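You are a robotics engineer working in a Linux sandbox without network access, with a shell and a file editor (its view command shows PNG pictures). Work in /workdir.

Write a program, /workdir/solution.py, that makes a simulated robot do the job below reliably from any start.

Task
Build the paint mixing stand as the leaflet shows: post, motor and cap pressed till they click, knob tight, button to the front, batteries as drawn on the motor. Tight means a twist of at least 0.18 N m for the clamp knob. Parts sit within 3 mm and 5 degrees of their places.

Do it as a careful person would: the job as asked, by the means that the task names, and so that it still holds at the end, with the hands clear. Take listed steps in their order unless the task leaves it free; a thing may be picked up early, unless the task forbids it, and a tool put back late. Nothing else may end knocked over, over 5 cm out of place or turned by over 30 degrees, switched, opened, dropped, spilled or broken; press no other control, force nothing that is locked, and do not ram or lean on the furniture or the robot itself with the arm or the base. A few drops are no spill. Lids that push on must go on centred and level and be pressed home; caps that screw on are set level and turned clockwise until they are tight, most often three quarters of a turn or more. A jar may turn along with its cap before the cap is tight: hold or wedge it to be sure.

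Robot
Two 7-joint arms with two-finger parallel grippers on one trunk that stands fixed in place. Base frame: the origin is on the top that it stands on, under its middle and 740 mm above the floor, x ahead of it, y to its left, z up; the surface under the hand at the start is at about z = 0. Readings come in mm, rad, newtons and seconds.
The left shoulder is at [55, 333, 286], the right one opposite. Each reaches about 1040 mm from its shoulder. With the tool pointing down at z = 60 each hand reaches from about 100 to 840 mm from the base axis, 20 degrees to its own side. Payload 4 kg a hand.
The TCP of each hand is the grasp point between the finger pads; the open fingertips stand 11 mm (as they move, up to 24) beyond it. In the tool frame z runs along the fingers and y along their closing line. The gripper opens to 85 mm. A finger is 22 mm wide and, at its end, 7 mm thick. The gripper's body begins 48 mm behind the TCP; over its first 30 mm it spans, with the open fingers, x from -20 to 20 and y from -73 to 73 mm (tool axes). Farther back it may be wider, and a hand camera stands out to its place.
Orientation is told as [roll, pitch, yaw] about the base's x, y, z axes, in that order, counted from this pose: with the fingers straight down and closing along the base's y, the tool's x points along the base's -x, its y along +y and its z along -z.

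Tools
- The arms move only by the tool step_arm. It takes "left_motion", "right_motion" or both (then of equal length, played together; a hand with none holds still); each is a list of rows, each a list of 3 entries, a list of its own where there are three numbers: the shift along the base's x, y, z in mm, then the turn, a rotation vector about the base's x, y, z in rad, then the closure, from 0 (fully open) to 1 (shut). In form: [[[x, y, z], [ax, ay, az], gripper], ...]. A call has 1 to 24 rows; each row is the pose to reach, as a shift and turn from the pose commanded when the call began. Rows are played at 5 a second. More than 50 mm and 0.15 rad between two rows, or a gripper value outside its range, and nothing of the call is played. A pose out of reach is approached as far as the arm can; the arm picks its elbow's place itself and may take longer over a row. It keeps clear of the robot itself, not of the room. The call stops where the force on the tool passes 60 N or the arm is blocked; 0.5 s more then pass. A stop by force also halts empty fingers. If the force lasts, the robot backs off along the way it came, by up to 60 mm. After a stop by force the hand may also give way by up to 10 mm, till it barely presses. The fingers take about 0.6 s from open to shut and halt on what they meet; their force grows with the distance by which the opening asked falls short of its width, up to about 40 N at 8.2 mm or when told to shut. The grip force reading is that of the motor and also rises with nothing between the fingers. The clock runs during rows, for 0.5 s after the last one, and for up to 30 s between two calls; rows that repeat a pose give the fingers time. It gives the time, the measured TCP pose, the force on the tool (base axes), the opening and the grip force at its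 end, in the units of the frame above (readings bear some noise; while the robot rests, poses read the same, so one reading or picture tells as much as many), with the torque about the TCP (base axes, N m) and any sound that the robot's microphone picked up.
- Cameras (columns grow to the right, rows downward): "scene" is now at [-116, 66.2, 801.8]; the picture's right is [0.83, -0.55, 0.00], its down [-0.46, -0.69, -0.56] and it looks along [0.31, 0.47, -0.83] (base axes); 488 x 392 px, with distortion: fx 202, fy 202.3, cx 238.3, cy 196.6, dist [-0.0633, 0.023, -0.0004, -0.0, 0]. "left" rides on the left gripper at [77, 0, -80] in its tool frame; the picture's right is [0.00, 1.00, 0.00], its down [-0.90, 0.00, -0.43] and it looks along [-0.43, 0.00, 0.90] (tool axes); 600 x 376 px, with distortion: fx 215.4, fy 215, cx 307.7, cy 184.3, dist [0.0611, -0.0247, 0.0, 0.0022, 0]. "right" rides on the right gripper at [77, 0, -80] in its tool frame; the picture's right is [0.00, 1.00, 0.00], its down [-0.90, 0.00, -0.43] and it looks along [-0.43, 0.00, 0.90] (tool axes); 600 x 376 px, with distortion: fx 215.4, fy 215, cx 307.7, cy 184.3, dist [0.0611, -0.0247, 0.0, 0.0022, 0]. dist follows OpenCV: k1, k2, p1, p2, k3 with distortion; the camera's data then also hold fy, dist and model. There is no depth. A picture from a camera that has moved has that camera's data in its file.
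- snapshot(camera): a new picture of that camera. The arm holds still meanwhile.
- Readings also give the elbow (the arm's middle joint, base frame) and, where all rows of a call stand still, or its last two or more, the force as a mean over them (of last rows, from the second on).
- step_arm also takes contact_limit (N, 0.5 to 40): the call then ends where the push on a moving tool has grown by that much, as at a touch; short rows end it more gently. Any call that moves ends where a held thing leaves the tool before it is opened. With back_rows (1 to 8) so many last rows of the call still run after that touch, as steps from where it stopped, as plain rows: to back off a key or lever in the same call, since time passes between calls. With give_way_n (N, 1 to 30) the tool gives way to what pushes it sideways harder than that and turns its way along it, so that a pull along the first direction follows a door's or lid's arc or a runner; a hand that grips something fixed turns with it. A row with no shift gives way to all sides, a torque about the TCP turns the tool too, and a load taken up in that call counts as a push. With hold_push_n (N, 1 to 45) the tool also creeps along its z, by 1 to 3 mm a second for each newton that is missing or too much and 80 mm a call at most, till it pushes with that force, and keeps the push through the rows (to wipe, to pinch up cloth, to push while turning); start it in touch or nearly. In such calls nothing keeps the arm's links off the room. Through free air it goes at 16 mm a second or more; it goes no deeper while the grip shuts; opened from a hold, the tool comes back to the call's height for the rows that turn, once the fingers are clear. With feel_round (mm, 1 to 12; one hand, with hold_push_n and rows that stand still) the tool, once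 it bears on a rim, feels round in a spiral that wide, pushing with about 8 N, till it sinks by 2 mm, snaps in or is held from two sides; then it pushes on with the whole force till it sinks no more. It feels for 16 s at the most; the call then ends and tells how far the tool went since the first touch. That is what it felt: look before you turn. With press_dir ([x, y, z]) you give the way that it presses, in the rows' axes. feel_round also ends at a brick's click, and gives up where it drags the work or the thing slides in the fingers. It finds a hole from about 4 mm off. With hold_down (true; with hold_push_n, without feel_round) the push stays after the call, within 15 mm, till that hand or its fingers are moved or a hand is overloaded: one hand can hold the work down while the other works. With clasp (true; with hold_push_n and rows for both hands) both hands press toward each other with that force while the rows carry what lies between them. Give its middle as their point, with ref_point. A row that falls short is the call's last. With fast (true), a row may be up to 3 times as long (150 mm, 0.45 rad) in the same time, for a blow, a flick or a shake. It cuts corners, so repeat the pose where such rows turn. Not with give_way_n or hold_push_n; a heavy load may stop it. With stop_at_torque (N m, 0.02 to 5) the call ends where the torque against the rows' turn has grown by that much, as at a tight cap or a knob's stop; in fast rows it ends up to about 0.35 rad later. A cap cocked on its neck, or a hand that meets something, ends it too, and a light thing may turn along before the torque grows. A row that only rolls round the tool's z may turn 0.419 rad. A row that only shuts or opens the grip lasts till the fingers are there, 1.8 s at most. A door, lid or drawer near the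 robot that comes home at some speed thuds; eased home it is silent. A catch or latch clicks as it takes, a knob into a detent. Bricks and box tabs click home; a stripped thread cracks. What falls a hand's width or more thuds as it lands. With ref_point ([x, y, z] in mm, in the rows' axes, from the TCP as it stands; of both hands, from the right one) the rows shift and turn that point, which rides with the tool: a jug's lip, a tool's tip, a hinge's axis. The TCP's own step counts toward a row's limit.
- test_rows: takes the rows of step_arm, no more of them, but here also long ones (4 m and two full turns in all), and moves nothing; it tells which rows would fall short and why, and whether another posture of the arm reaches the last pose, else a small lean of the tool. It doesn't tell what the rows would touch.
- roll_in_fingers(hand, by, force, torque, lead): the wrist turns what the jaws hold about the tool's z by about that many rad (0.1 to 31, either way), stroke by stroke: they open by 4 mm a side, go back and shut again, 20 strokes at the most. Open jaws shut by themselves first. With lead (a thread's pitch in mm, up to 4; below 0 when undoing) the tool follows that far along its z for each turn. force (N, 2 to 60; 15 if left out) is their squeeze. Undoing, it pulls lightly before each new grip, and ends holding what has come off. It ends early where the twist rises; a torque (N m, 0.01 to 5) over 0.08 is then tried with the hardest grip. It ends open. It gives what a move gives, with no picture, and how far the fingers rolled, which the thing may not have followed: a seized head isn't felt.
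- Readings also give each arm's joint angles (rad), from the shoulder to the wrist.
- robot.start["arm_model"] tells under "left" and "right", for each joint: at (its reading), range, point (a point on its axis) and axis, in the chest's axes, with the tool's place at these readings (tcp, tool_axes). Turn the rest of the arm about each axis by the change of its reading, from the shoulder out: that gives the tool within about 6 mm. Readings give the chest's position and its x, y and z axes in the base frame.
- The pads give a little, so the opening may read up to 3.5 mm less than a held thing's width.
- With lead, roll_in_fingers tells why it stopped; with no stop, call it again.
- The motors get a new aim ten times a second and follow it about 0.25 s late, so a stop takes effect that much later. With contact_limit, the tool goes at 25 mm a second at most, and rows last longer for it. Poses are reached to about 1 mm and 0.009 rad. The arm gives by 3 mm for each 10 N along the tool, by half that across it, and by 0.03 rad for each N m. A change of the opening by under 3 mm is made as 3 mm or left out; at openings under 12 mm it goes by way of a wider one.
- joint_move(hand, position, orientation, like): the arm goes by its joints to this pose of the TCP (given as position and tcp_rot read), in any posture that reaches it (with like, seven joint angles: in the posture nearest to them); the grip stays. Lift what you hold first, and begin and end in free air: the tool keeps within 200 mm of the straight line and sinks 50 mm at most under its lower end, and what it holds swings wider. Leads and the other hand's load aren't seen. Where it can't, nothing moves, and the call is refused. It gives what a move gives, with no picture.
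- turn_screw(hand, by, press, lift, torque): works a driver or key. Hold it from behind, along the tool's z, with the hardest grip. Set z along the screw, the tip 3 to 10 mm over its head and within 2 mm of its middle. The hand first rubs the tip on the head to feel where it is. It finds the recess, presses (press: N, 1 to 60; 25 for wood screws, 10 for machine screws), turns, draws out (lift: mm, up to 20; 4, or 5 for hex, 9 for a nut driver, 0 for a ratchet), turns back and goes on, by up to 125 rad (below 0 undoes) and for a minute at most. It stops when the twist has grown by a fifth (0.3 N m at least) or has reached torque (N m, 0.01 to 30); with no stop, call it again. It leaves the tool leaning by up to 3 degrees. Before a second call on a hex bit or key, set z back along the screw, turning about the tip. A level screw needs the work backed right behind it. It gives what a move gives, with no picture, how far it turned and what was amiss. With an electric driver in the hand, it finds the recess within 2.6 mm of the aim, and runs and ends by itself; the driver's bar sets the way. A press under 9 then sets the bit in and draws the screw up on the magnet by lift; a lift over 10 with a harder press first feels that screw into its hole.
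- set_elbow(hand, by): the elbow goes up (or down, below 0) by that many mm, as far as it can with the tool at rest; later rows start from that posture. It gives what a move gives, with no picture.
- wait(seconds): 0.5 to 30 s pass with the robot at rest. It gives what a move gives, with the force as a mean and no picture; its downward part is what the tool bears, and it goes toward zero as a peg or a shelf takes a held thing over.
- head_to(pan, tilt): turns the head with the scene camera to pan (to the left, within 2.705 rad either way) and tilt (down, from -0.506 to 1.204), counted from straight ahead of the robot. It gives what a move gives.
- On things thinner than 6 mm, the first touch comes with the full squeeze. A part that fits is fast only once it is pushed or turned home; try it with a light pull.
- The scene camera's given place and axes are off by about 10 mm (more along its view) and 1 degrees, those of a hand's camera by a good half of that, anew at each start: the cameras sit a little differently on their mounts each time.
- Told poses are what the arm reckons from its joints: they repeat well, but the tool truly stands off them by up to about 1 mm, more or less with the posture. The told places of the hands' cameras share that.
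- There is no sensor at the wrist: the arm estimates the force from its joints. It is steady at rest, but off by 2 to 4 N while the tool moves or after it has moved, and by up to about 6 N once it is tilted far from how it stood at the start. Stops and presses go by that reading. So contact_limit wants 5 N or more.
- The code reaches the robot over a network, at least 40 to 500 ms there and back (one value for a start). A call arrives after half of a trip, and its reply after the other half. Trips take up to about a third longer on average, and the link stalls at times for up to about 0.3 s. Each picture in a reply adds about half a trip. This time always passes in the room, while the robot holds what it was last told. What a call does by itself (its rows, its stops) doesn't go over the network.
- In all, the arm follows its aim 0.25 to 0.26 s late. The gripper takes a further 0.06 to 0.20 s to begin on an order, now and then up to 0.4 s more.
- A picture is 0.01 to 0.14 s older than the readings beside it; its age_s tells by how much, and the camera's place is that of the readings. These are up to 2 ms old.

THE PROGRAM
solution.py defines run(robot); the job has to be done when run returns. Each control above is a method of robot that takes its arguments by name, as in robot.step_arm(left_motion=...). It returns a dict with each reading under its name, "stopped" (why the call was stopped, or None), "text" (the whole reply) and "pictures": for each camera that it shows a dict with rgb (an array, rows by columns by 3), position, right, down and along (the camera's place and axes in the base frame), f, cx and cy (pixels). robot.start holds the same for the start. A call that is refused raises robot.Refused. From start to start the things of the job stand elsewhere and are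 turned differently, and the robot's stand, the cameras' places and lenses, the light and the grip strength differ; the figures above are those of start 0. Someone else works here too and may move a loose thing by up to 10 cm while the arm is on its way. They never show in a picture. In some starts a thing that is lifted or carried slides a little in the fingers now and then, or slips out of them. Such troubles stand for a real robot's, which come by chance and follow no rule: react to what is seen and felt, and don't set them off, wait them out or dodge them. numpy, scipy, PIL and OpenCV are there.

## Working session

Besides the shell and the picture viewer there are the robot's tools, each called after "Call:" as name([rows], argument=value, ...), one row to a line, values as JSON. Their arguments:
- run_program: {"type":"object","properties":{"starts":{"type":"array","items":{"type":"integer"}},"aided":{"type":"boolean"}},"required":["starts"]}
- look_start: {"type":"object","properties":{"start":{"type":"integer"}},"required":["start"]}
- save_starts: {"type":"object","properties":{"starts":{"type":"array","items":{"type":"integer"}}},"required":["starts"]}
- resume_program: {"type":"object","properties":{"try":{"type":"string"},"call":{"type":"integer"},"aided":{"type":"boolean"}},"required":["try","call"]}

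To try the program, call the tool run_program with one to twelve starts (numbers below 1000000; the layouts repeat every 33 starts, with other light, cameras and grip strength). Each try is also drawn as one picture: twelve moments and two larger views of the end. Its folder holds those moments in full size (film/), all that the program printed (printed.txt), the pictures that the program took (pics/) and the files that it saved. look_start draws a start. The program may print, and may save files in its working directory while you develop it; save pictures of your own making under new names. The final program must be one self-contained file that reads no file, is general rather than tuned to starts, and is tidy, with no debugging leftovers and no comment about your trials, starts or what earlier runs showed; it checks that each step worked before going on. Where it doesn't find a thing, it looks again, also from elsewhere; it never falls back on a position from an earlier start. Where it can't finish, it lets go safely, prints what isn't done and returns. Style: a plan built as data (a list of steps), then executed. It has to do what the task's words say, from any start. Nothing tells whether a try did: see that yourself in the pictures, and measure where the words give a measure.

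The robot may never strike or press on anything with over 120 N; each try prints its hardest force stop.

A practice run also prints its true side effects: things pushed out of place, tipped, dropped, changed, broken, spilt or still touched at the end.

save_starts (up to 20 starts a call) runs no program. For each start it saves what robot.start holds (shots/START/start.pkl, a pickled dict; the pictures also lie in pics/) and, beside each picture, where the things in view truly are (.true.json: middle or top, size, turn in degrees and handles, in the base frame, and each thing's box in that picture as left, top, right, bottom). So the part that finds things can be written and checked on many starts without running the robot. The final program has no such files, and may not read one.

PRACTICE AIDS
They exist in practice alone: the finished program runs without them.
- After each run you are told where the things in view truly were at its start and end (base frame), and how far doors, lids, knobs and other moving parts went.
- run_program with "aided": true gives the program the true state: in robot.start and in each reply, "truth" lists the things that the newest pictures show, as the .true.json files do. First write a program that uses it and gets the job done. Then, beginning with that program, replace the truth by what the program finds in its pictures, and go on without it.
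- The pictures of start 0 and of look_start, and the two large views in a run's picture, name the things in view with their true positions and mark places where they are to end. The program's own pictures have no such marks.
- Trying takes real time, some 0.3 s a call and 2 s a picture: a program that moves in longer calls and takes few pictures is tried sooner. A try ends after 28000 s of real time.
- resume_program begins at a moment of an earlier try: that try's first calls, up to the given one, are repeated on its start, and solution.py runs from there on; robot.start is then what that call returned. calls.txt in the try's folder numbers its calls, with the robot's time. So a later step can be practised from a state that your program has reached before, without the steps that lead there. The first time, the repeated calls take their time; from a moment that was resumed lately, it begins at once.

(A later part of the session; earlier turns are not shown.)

```bash
cd /workdir && ls -la . src dev runs && wc -l src/*.py && cat src/a_geom.py src/b_body.py src/c_parts.py
```

```text
.:
total 1656
drwxr-xr-x  8 agent agent    4096 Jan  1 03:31 .
drwxr-xr-x 22 root  root     4096 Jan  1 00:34 ..
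drwxr-xr-x  2 agent agent    4096 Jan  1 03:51 dev
drwxr-xr-x  2 agent agent    4096 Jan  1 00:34 pics
drwxr-xr-x 17 agent agent    4096 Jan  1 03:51 runs
drwxr-xr-x 35 agent agent    4096 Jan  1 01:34 shots
-rw-r--r--  1 agent agent 1571273 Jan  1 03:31 shots.pkl
-rw-r--r--  1 agent agent   88751 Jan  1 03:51 solution.py
drwxr-xr-x  2 agent agent    4096 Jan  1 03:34 src
drwxr-xr-x  3 agent agent    4096 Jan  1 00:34 start0

dev:
total 36080
drwxr-xr-x 2 agent agent     4096 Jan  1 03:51 .
drwxr-xr-x 8 agent agent     4096 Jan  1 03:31 ..
-rw-r--r-- 1 agent agent     3864 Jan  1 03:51 aided.py
-rw-r--r-- 1 agent agent     4866 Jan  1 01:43 ba.py
-rw-r--r-- 1 agent agent 31958812 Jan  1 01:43 ba_004_start1.pkl
-rw-r--r-- 1 agent agent     1277 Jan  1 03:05 c1.py
-rw-r--r-- 1 agent agent      311 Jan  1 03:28 c2.py
-rw-r--r-- 1 agent agent     1137 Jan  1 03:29 c3.py
-rw-r--r-- 1 agent agent     2074 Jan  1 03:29 c4.py
-rw-r--r-- 1 agent agent      457 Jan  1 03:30 cal012.pkl
-rw-r--r-- 1 agent agent      457 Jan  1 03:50 cal_014_start13.pkl
-rw-r--r-- 1 agent agent      457 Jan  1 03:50 cal_014_start22.pkl
-rw-r--r-- 1 agent agent      457 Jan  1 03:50 cal_014_start26.pkl
-rw-r--r-- 1 agent agent     1147 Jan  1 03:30 cov.py
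-rw-r--r-- 1 agent agent      600 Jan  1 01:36 e1.py
-rw-r--r-- 1 agent agent     1880 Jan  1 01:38 e2.py
-rw-r--r-- 1 agent agent     2049 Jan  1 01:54 e3.py
-rw-r--r-- 1 agent agent     2571 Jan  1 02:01 e4.py
-rw-r--r-- 1 agent agent      680 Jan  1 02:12 e5.py
-rw-r--r-- 1 agent agent     1464 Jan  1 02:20 e6.py
-rw-r--r-- 1 agent agent      953 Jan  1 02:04 ehead.py
-rw-r--r-- 1 agent agent     1278 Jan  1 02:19 emodels.py
-rw-r--r-- 1 agent agent     1321 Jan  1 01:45 f1.py
-rw-r--r-- 1 agent agent     2135 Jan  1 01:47 f2.py
-rw-r--r-- 1 agent agent      994 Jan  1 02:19 f3.py
-rw-r--r-- 1 agent agent     2340 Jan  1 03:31 fake.py
-rw-r--r-- 1 agent agent     1207 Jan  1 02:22 g1.py
-rw-r--r-- 1 agent agent     1154 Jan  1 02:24 g2.py
-rw-r--r-- 1 agent agent     8066 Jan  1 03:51 joint.py
-rw-r--r-- 1 agent agent      926 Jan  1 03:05 lay.py
-rw-r--r-- 1 agent agent      876 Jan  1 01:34 list.py
-rw-r--r-- 1 agent agent    35974 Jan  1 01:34 list.txt
-rw-r--r-- 1 agent agent  2048669 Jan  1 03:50 m.png
-rw-r--r-- 1 agent agent  2678486 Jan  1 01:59 m2.png
-rw-r--r-- 1 agent agent     1361 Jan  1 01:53 maps.py
-rwxr-xr-x 1 agent agent      335 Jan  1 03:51 mk.sh
-rw-r--r-- 1 agent agent      738 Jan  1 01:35 mont.py
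-rw-r--r-- 1 agent agent     3044 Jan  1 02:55 o1.txt
-rw-r--r-- 1 agent agent     2843 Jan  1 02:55 o2.txt
-rw-r--r-- 1 agent agent     4087 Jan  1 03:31 off.py
-rw-r--r-- 1 agent agent     1206 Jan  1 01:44 ortho.py
-rw-r--r-- 1 agent agent      981 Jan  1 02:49 p1.py
-rw-r--r-- 1 agent agent     1423 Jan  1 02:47 p2.py
-rw-r--r-- 1 agent agent      485 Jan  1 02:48 p3.py
-rw-r--r-- 1 agent agent      340 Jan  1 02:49 p4.py
-rw-r--r-- 1 agent agent      745 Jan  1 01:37 sh.py
-rw-r--r-- 1 agent agent      279 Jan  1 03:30 sv.txt
-rw-r--r-- 1 agent agent      835 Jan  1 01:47 t1.py
-rw-r--r-- 1 agent agent      618 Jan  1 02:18 t2.py
-rw-r--r-- 1 agent agent     1399 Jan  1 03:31 truth.py
-rw-r--r-- 1 agent agent      627 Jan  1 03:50 w1.py
-rw-r--r-- 1 agent agent     1813 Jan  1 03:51 x1.py
-rw-r--r-- 1 agent agent     1934 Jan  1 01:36 xlib.py
-rw-r--r-- 1 agent agent     4470 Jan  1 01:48 xlib2.py

runs:
total 68
drwxr-xr-x 17 agent agent 4096 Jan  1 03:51 .
drwxr-xr-x  8 agent agent 4096 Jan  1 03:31 ..
drwxr-xr-x  4 agent agent 4096 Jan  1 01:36 003_start1
drwxr-xr-x  4 agent agent 4096 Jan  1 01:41 004_start1
drwxr-xr-x  4 agent agent 4096 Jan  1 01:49 005_start1
drwxr-xr-x  4 agent agent 4096 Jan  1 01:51 006_start1
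drwxr-xr-x  4 agent agent 4096 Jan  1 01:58 007_start1
drwxr-xr-x  4 agent agent 4096 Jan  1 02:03 008_start1
drwxr-xr-x  4 agent agent 4096 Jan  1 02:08 009_start1
drwxr-xr-x  4 agent agent 4096 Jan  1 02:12 010_start1
drwxr-xr-x  4 agent agent 4096 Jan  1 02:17 011_start1
drwxr-xr-x  4 agent agent 4096 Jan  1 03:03 012_start22
drwxr-xr-x  3 agent agent 4096 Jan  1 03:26 013_start22
drwxr-xr-x  4 agent agent 4096 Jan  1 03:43 014_start13
drwxr-xr-x  4 agent agent 4096 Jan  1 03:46 014_start22
drwxr-xr-x  4 agent agent 4096 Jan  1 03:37 014_start26
drwxr-xr-x  4 agent agent 4096 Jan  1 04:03 015_start22

src:
total 96
drwxr-xr-x 2 agent agent  4096 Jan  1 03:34 .
drwxr-xr-x 8 agent agent  4096 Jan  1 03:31 ..
-rw-r--r-- 1 agent agent 10040 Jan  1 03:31 a_geom.py
-rw-r--r-- 1 agent agent  2698 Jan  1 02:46 b_body.py
-rw-r--r-- 1 agent agent  7965 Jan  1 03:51 c_parts.py
-rw-r--r-- 1 agent agent 10430 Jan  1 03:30 d_view.py
-rw-r--r-- 1 agent agent  4882 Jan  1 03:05 e_kin.py
-rw-r--r-- 1 agent agent  4090 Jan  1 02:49 f_world.py
-rw-r--r-- 1 agent agent  4504 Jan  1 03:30 g_hand.py
-rw-r--r-- 1 agent agent 14116 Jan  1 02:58 h_plan.py
-rw-r--r-- 1 agent agent  3556 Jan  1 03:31 i_see.py
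-rw-r--r-- 1 agent agent 10960 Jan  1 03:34 y_job.py
  245 src/a_geom.py
   56 src/b_body.py
  154 src/c_parts.py
  198 src/d_view.py
   94 src/e_kin.py
   93 src/f_world.py
  112 src/g_hand.py
  272 src/h_plan.py
   73 src/i_see.py
  237 src/y_job.py
 1534 total
import contextlib
import functools
import itertools
import math
from dataclasses import dataclass, field

import cv2
import numpy as np
from scipy import ndimage
from scipy.spatial import cKDTree
from scipy.spatial.transform import Rotation

# ----------------------------------------------------------------------------
# Poses: 4 x 4 matrices, millimetres
# ----------------------------------------------------------------------------

X, Y, Z = np.eye(3)
TOOL_DOWN = np.diag([-1.0, 1.0, -1.0])


def unit(v):
    return v / np.maximum(np.linalg.norm(v, axis=-1, keepdims=True), 1e-12)


def pose(position=(0, 0, 0), axes=None):
    T = np.eye(4)
    T[:3, 3] = position
    if axes is not None:
        T[:3, :3] = axes
    return T


def shift(x=0.0, y=0.0, z=0.0):
    return pose((x, y, z))


def turn(axis, degrees):
    return pose(axes=cv2.Rodrigues(np.asarray(axis, float) * math.radians(degrees))[0])


def nudge(v):
    """The pose of a shift v[:3] and a rotation vector v[3:]."""
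    return pose(v[:3], cv2.Rodrigues(np.asarray(v[3:], float))[0])


def inverse(T):
    return pose(-T[:3, :3].T @ T[:3, 3], T[:3, :3].T)


def apply(T, points):
    return np.asarray(points, float) @ T[:3, :3].T + T[:3, 3]


def rotation_between(A, B):
    """The rotation vector, in base axes, that turns pose A into pose B."""
    return Rotation.from_matrix(B[:3, :3] @ A[:3, :3].T).as_rotvec()


def gap(A, B):
    """How far two poses are apart: (mm, degrees)."""
    return (float(np.linalg.norm(A[:3, 3] - B[:3, 3])),
            math.degrees(np.linalg.norm(rotation_between(A, B))))


def blend(A, B, t):
    return pose(A[:3, 3] + t * (B[:3, 3] - A[:3, 3]),
                cv2.Rodrigues(rotation_between(A, B) * t)[0] @ A[:3, :3])


def heading(T):
    return math.degrees(math.atan2(T[1, 0], T[0, 0]))


def lean(T):
    """Degrees between a pose's z axis and the vertical."""
    return math.degrees(math.acos(np.clip(T[2, 2], -1, 1)))


# ----------------------------------------------------------------------------
# Shapes: solids lofted through rings of points
# ----------------------------------------------------------------------------

def rectangle(sx, sy, z, x=0.0, y=0.0):
    return np.array([[x + a * sx / 2, y + b * sy / 2, z] for a, b in ((1, -1), (1, 1), (-1, 1), (-1, -1))])


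def circle(diameter, z, x=0.0, y=0.0, sides=24):
    a = np.arange(sides) * 2 * math.pi / sides
    r = diameter / 2 * (2 / (1 + math.cos(math.pi / sides)) if sides > 8 else 1)
    return np.c_[x + r * np.cos(a), y + r * np.sin(a), np.full(sides, float(z))]


def squircle(sx, sy, z, power, sides=24):
    a = np.arange(sides) * 2 * math.pi / sides
    xy = np.c_[np.cos(a), np.sin(a)]
    return np.c_[np.sign(xy) * np.abs(xy) ** (2 / power) * [sx / 2, sy / 2], np.full(sides, float(z))]


def slab(sx, sy, low, high, radius):
    """The rings of a box whose upper and lower edges are rounded."""
    arc = [(radius * (1 - math.cos(a)), radius * (1 - math.sin(a))) for a in np.radians([0, 30, 60, 90])]
    return ([rectangle(sx - 2 * inset, sy - 2 * inset, low + drop) for inset, drop in arc[::-1]]
            + [rectangle(sx - 2 * inset, sy - 2 * inset, high - drop) for inset, drop in arc])


class Shape:
    """Triangles with colours (to tell what hides what) and edges (to be matched to pictures)."""

    def __init__(self):
        self.triangles = np.zeros((0, 3, 3))
        self.colours = []
        self.ends = np.zeros((0, 2, 3))
        self.normals = np.zeros((0, 2, 3))
        self.sharp = np.zeros(0, bool)

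    def add_edge(self, a, b, n1, n2, sharp):
        self.ends = np.concatenate([self.ends, [[a, b]]])
        self.normals = np.concatenate([self.normals, [[n1, n2]]])
        self.sharp = np.append(self.sharp, sharp)

    def add_face(self, corners, colour):
        fan = [[corners[0], corners[k], corners[k + 1]] for k in range(1, len(corners) - 1)]
        self.triangles = np.concatenate([self.triangles, fan])
        self.colours += [colour] * len(fan)

    def loft(self, rings, colour, bottom=True, top=True, plain=()):
        """Joins rings that run anticlockwise, outside first from the bottom up.

        The colour is one name or one for each band. Rings listed in plain carry no edges."""
        n, bands = len(rings[0]), len(rings) - 1
        colours = [colour] * bands if isinstance(colour, str) else colour
        normals = []
        for low, high, paint in zip(rings, rings[1:], colours):
            low2, high2 = np.roll(low, -1, 0), np.roll(high, -1, 0)
            normals.append(unit(np.cross(high2 - low, high - low2)))
            for k in range(n):
                self.add_face([low[k], low2[k], high2[k], high[k]], paint)
                before, after = normals[-1][k - 1], normals[-1][k]
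                if abs(high[k][2] - low[k][2]) > 1e-6:
                    self.add_edge(low[k], high[k], before, after, before @ after < 0.8)
        if bottom:
            self.add_face(rings[0][::-1], colours[0])
        if top:
            self.add_face(rings[-1], colours[-1])
        sides = [np.tile(-Z if bottom else Z, (n, 1))] + normals + [np.tile(Z, (n, 1))]
        paints = [colours[0]] + list(colours) + [colours[-1]]
        for j, ring in enumerate(rings):
            if j not in plain:
                for k in range(n):
                    n1, n2 = sides[j][k], sides[j + 1][k]
                    self.add_edge(ring[k], ring[(k + 1) % n], n1, n2, n1 @ n2 < 0.8 or paints[j] != paints[j + 1])
        return self

    def outline(self, ring, normal):
        """An edge drawn on a face: the rim of a hole or of a mark."""
        for a, b in zip(ring, np.roll(ring, -1, 0)):
            self.add_edge(a, b, normal, normal, True)
        return self

    def join(self, other, T=np.eye(4)):
        self.triangles = np.concatenate([self.triangles, apply(T, other.triangles)])
        self.colours = self.colours + other.colours
        self.ends = np.concatenate([self.ends, apply(T, other.ends)])
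        self.normals = np.concatenate([self.normals, other.normals @ T[:3, :3].T])
        self.sharp = np.concatenate([self.sharp, other.sharp])
        return self


def hidden(eye, points, triangles, margin=0.6):
    """Which points have one of the triangles between them and the eye."""
    if len(triangles) == 0 or len(points) == 0:
        return np.zeros(len(points), bool)
    corners = triangles - eye
    normal = np.cross(corners[:, 1] - corners[:, 0], corners[:, 2] - corners[:, 0])
    depth = np.einsum('ij,ij->i', normal, corners[:, 0])
    facing = depth < -1e-9
    corners, normal, depth = corners[facing], normal[facing], depth[facing]
    rays = points - eye
    reach = np.linalg.norm(rays, axis=1, keepdims=True)
    rays = rays / reach
    inside = (rays @ normal.T) * (reach - margin) < depth
    for k in range(3):
        inside &= rays @ unit(np.cross(corners[:, k], corners[:, (k + 1) % 3])).T < 1e-7
    return inside.any(axis=1)


# ----------------------------------------------------------------------------
# Solids: plain bodies, to keep clear of
# ----------------------------------------------------------------------------

class Solid:
    """A prism with rounded corners that stands along the z axis of pose T."""

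    def __init__(self, sx, sy, low, high, x=0.0, y=0.0, corner=0.0, T=np.eye(4)):
        self.pose = T @ shift(x, y, (low + high) / 2)
        self.half = np.array([sx, sy, high - low]) / 2
        self.corner = corner

    def distance(self, points):
        q = np.abs((points - self.pose[:3, 3]) @ self.pose[:3, :3]) - self.half
        a, b, up = q[..., 0] + self.corner, q[..., 1] + self.corner, q[..., 2]
        side = np.hypot(np.maximum(a, 0), np.maximum(b, 0)) + np.minimum(np.maximum(a, b), 0) - self.corner
        return np.hypot(np.maximum(side, 0), np.maximum(up, 0)) + np.minimum(np.maximum(side, up), 0)

    def skin(self, spacing):
        """Points all over the surface."""
        lines = [np.linspace(-h, h, max(2, math.ceil(2 * h / spacing) + 1)) for h in self.half]
        grid = np.stack(np.meshgrid(*lines, indexing='ij'), -1).reshape(-1, 3)
        points = grid[(np.abs(grid) > self.half - 1e-6).any(1)]
        core = np.clip(points[:, :2], self.corner - self.half[:2], self.half[:2] - self.corner)
        out = points[:, :2] - core
        points[:, :2] = core + unit(out) * np.minimum(np.linalg.norm(out, axis=1, keepdims=True), self.corner)
        return apply(self.pose, points)


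def rod(diameter, low, high, x=0.0, y=0.0, T=np.eye(4)):
    return Solid(diameter, diameter, low, high, x, y, diameter / 2, T)


def distance_to(solids, points):
    return np.min([solid.distance(points) for solid in solids], axis=0)


class Cloud:
    """Points with margins, in small groups so that groups far from everything can be skipped."""

    def __init__(self, points, margins):
        self.points, self.margins = points, margins
        _, group = np.unique(np.floor(points / 36 + 0.5), axis=0, return_inverse=True)
        self.group = group.ravel()
        count = np.bincount(self.group)
        self.centres = np.stack([np.bincount(self.group, axis) / count for axis in points.T], 1)
        self.radii = np.zeros(len(count))
        np.maximum.at(self.radii, self.group, np.linalg.norm(points - self.centres[self.group], axis=1) + margins)

    def clearance(self, poses, distance, enough):
        """The least distance from these points, at each of the poses, to what distance() measures."""
        R, t = poses[:, :3, :3], poses[:, :3, 3]
        centres = self.centres @ R.transpose(0, 2, 1) + t[:, None]
        rough = distance(centres.reshape(-1, 3), enough + self.radii.max()).reshape(centres.shape[:2])
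        least = np.minimum((rough + self.radii).min(1), enough)
        at, point = np.nonzero(((rough - self.radii < enough) & (least > -5)[:, None])[:, self.group])
        points = np.einsum('nij,nj->ni', R[at], self.points[point]) + t[at]
        np.minimum.at(least, at, distance(points, enough + self.margins.max()) - self.margins[point])
        return least
# ----------------------------------------------------------------------------
# The robot's own body
# ----------------------------------------------------------------------------

FULL_OPENING = 85.0
WRIST_BEHIND = 309.5
LINK_RADIUS = 60.0


def fingertip(opening):
    """How far the fingertips stand beyond the TCP."""
    return math.sqrt(57.49 ** 2 - (opening / 2 - 5.7) ** 2) - 33


def finger_link(start, end, thick, wide):
    """A bar between two points of the tool's y-z plane."""
    dy, dz = np.subtract(end, start)
    T = shift(0, *start) @ turn(X, -math.degrees(math.atan2(dy, dz)))
    return Solid(wide, thick, -3, math.hypot(dy, dz) + 3, T=T)


@functools.lru_cache(maxsize=None)
def gripper(opening):
    """The gripper's solids in the tool frame: pads, links and body."""
    half, tip = opening / 2, fingertip(opening)
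    swing = math.radians(33.2) - math.atan2(half - 5.7, tip + 33)
    knuckle = np.array([30.6 + 31.7 * math.cos(swing), -83.5 + 31.7 * math.sin(swing)])
    heel, spur = np.array([half + 7, tip - 44]), np.array([half + 25.5, tip - 50])
    pads, links = [], []
    for side in (1, -1):
        pads += [Solid(22, 7, tip - 37.5, tip, y=side * (half + 3.5)),
                 Solid(15, 5.5, tip - 40, tip - 7, y=side * (half + 9.75))]
        bars = [((12.7, -77), heel, 12, 39), (heel, spur, 11, 27), (spur + (0, 2), knuckle, 13, 27),
                ((30.6, -83), knuckle, 12, 14)]
        links += [finger_link(np.multiply(a, (side, 1)), np.multiply(b, (side, 1)), *size) for a, b, *size in bars]
    body = [Solid(36, 56, -80, -48), Solid(64, 84, -99, -76, corner=25), rod(76, -200, -99),
            rod(92, -WRIST_BEHIND, -200), Solid(26, 34, -120, -80, x=-44), Solid(30, 36, -112, -82, x=81),
            Solid(40, 24, -128, -102, x=55), Solid(50, 94, -162, -140, x=60)]
    return pads, links, body


@functools.lru_cache(maxsize=None)
def gripper_cloud(opening):
    skins = [(solid.skin(spacing), margin)
             for solids, spacing, margin in zip(gripper(opening), (6, 11, 17), (0.0, 2.0, 6.0)) for solid in solids]
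    return Cloud(np.concatenate([skin for skin, _ in skins]),
                 np.concatenate([np.full(len(skin), margin) for skin, margin in skins]))


HAND_SPHERES = np.array([[0, 0, -5, 55], [0, 0, -70, 75], [75, 0, -100, 32], [50, 0, -150, 58], [0, 0, -150, 45],
                         [0, 0, -205, 52], [0, 0, -260, 52]], float)

TRUNK = ([rod(100, 0, 235, 60, y) for y in (330, -330)]
         + [rod(112, 0, 60), Solid(190, 66, 60, 112, x=-38, corner=15),
            Solid(56, 44, 0, 700, T=shift(-10, 0, 100) @ turn(Y, -7)), rod(190, 730, 880, x=-100)])
SHOULDERS = [rod(146, 235, 340, 60, y) for y in (330, -330)]
# ----------------------------------------------------------------------------
# The kit: each part in its own frame, z up from its foot, the front towards -y
# ----------------------------------------------------------------------------

@dataclass(eq=False)
class Grip:
    """Where the tool stands, in a part's frame, to hold it across a width."""
    tool: np.ndarray
    width: float
    fits: bool
    cost: float


def grips(width, point, depth, yaws, pitches, fits_up_to=180, cost=0.0):
    """Grips that reach depth past a point, from above or pitched about the closing line.

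    Those pitched by fits_up_to degrees at most are good for fitting the part, the others only for moving it."""
    return [Grip(shift(*point) @ turn(Z, yaw) @ turn(Y, pitch) @ pose(axes=TOOL_DOWN)
                 @ shift(z=depth - 8 * abs(math.sin(math.radians(2 * pitch))) - fingertip(width)),
                 width, abs(pitch) <= fits_up_to, cost)
            for yaw in yaws for pitch in pitches]


def both_ways(*pitches):
    return sorted({sign * pitch for pitch in pitches for sign in (1, -1)})


@dataclass(eq=False)
class Kind:
    name: str
    shape: Shape
    solids: list
    rests: list = field(default_factory=lambda: [np.eye(4)])
    symmetry: int = 1
    grips: list = field(default_factory=list)
    squeeze: float = 20.0
    level: bool = False

    def __post_init__(self):
        self.spins = np.array([turn(Z, 360 * k / self.symmetry) for k in range(self.symmetry)])
        self.skin = np.concatenate([solid.skin(7) for solid in self.solids])
        self.cloud = Cloud(self.skin, np.zeros(len(self.skin)))
        self.middle = (self.skin.min(0) + self.skin.max(0)) / 2
        self.radius = float(np.linalg.norm(self.skin - self.middle, axis=1).max())
        self.rests = [self.on_table(rest) for rest in self.rests]
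        self.grips = [grip for grip in self.grips if self.room_in(grip) > 0.5]

    def on_table(self, R):
        """The part turned by R, its middle over the origin and its lowest point at z = 0."""
        x, y, _ = apply(R, self.middle)
        return shift(-x, -y, -apply(R, self.shape.triangles)[..., 2].min()) @ R

    def room_in(self, grip):
        """How far the part stays from all of the gripper but its pads."""
        _, links, body = gripper(round(grip.width))
        return distance_to(links + body, apply(inverse(grip.tool), self.skin)).min()


ROUND = 24
UPRIGHT, INVERTED = np.eye(4), turn(X, 180)


def base_kind():
    shape = Shape().loft(slab(183, 109.6, 1, 17.9, 2.8), 'navy')
    shape.loft([rectangle(32.5, 32.5, 18, -60), rectangle(32.5, 32.5, 47.8, -60), rectangle(20.6, 20.6, 47.8, -60),
                rectangle(20.6, 20.6, 18.1, -60)], 'navy', bottom=False, top=False, plain=(3,))
    shape.loft([circle(61.9, 18, 40), circle(61.9, 25.8, 40), circle(53.5, 25.8, 40), circle(53.5, 18.1, 40)],
               'navy', bottom=False, top=False)
    kind = Kind('base', shape, [Solid(185, 112, 0, 18), Solid(33, 33, 18, 48, x=-60), rod(61, 18, 26, x=40)])
    kind.rests = [UPRIGHT]
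    return kind


def post_kind():
    sizes = [(20, 0), (20, 105.8), (32.2, 105.8), (32.2, 109.8), (14.3, 109.8), (14.3, 121), (11, 123.2)]
    shape = Shape().loft([rectangle(side, side, z) for side, z in sizes], 'steel')
    shape.loft([circle(5.7, 123.2, sides=12), circle(5.7, 136, sides=12)], 'steel', bottom=False)
    solids = [Solid(20, 20, 0, 106), Solid(32.2, 32.2, 106, 110), Solid(14.4, 14.4, 110, 123), rod(6, 123, 136)]
    return Kind('post', shape, solids, [UPRIGHT, turn(X, 86.7)], 4,
                grips(14.4, (0, 0, 116), 4.5, [0], [0]) + grips(14.4, (0, 0, 116), 4.5, [0], both_ways(12, 24), cost=0.4)
                + grips(20, (0, 0, 70), 12, [0], both_ways(45, 57, 70), cost=0.5)
                + grips(20, (0, 0, 78), 8.5, [0], both_ways(80, 90, 105, 120), cost=0.5))


def beaker_kind():
    shape = Shape().loft([circle(49.6, 0), circle(58.2, 78.2), circle(56, 78.2), circle(51, 35)],
                         'green', top=False, plain=(2, 3))
    shape.add_face(circle(51, 35), 'paint')
    return Kind('beaker', shape, [rod(55, 0, 40), rod(58.7, 40, 78)], [UPRIGHT], ROUND,
                grips(57.2, (0, 0, 64), 12, [0], both_ways(0, 15, 30, 45)), squeeze=2.6, level=True)


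def arm_kind():
    shape = Shape().loft([rectangle(140.2, 41.2, 0), rectangle(140.2, 41.2, 14.1)], 'slate')
    shape.outline(rectangle(15.1, 15.1, 14.1, -50.5), Z)
    shape.loft([circle(27, 14.1, 49.5), circle(27, 20.3, 49.5)], 'slate', bottom=False)
    shape.outline(circle(17.5, 20.3, 49.5), Z)
    holds = [grip for x in (0, -18, 18, -36, 36, -54, 54) for grip in grips(
        41.7, (x, 0, 7), 4.3, [0, 180], both_ways(0, 15, 30, 45), 180 if -20 < x < 20 else -1, abs(x) / 40)]
    return Kind('arm', shape, [Solid(140, 41.5, 0, 14.3), rod(27, 14.3, 20.5, x=49.5)], [UPRIGHT], 1, holds)


def knob_kind():
    shape = Shape().loft([circle(25.8, 0), circle(25.8, 3.5), circle(29.7, 3.5), circle(29.7, 16.6), circle(24, 19.4)],
                         'black', plain=(1, 4))
    return Kind('knob', shape, [rod(31, 0, 19)], [UPRIGHT], ROUND,
                grips(29.6, (0, 0, 11), 4.5, [0], both_ways(0, 15, 30, 42), fits_up_to=0))


def whisk_kind():
    shape = Shape().loft([circle(22.9, 117.9), circle(22.9, 130.3), circle(21, 131.3)], 'white')
    shape.loft([circle(5, 131.3, sides=12), circle(5, 141.5, sides=12)], 'steel', bottom=False, plain=(0,))
    shape.loft([circle(diameter, z, sides=12) for diameter, z in ((9.1, 42), (9.1, 48.5), (5, 48.5), (5, 117.9))],
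               'white', top=False, plain=(2, 3))
    return Kind('whisk', shape, [rod(14, 0, 118), rod(23, 118, 131), rod(6, 131, 142)], [turn(X, 88)], ROUND,
                grips(23, (0, 0, 125), 4.5, [0], both_ways(0, 12, 24)))


def motor_kind():
    shape = Shape().loft([circle(36.1, 0), circle(36.4, 33.3), squircle(40.8, 27.2, 63.9, 8)], 'white',
                         top=False, plain=(1, 2)).outline(circle(27.7, 0), -Z)
    shape.loft([rectangle(41.7, 25.7, 63.9), rectangle(41.7, 25.7, 93.1)], 'slate')
    shape.loft([rectangle(36.2, 20.2, 93.1), rectangle(36.2, 20.2, 102.1)], 'slate', bottom=False)
    solids = [rod(36, 0, 40), Solid(40, 33, 40, 64, corner=12), Solid(42, 26, 64, 94), Solid(37.4, 22, 94, 102)]
    return Kind('motor', shape, solids, [UPRIGHT, turn(X, 99.2)], 1,
                grips(42, (0, 0, 80), 10, [90, -90], both_ways(0, 15, 30), fits_up_to=0)
                + grips(42, (0, 0, 77), 11, [90, -90], both_ways(45, 57, 70), fits_up_to=0)
                + grips(42, (0, 0, 77), 7, [90, -90], both_ways(85, 100, 115, 130), fits_up_to=0))


def battery_kind():
    shape = Shape().loft([circle(13.5, z, sides=16) for z in (0, 34.1, 47.8)], ['teal', 'red'], False, False)
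    shape.add_face(circle(13.5, 0, sides=16)[::-1], 'steel')
    shape.add_face(circle(13.5, 47.8, sides=16), 'steel')
    return Kind('battery', shape, [rod(13.8, 0, 50)], [UPRIGHT, INVERTED, turn(X, 90)], ROUND,
                grips(13.7, (0, 0, 43), 5.5, [0], both_ways(0, 15, 30))
                + grips(13.7, (0, 0, 7), 5.5, [0], both_ways(180, 165, 150)))


def cap_kind():
    shape = Shape().loft([rectangle(42.1, 25.7, 0), rectangle(42.1, 25.7, 24)], 'slate')
    return Kind('cap', shape, [Solid(42, 26, 0, 24.5)], [UPRIGHT], 2,
                grips(26, (0, 0, 15), 7, [0], both_ways(0, 15, 30, 42), fits_up_to=0)
                + grips(42, (0, 0, 15), 7, [90], both_ways(0, 15, 30, 42), fits_up_to=0, cost=0.2))


def holder_kind():
    shape = Shape().loft([rectangle(140, 60, 0), rectangle(140, 60, 23.2)], 'wood')
    shape.loft([circle(28.2, 23.2, 47.1), circle(28.2, 147.5, 47.1)], 'white', bottom=False)
    return Kind('holder', shape, [Solid(140, 60, 0, 23.6), rod(28, 23.6, 148, x=47)])


BASE, POST, BEAKER, ARM, KNOB = base_kind(), post_kind(), beaker_kind(), arm_kind(), knob_kind()
WHISK, MOTOR, BATTERY, CAP, HOLDER = whisk_kind(), motor_kind(), battery_kind(), cap_kind(), holder_kind()
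```

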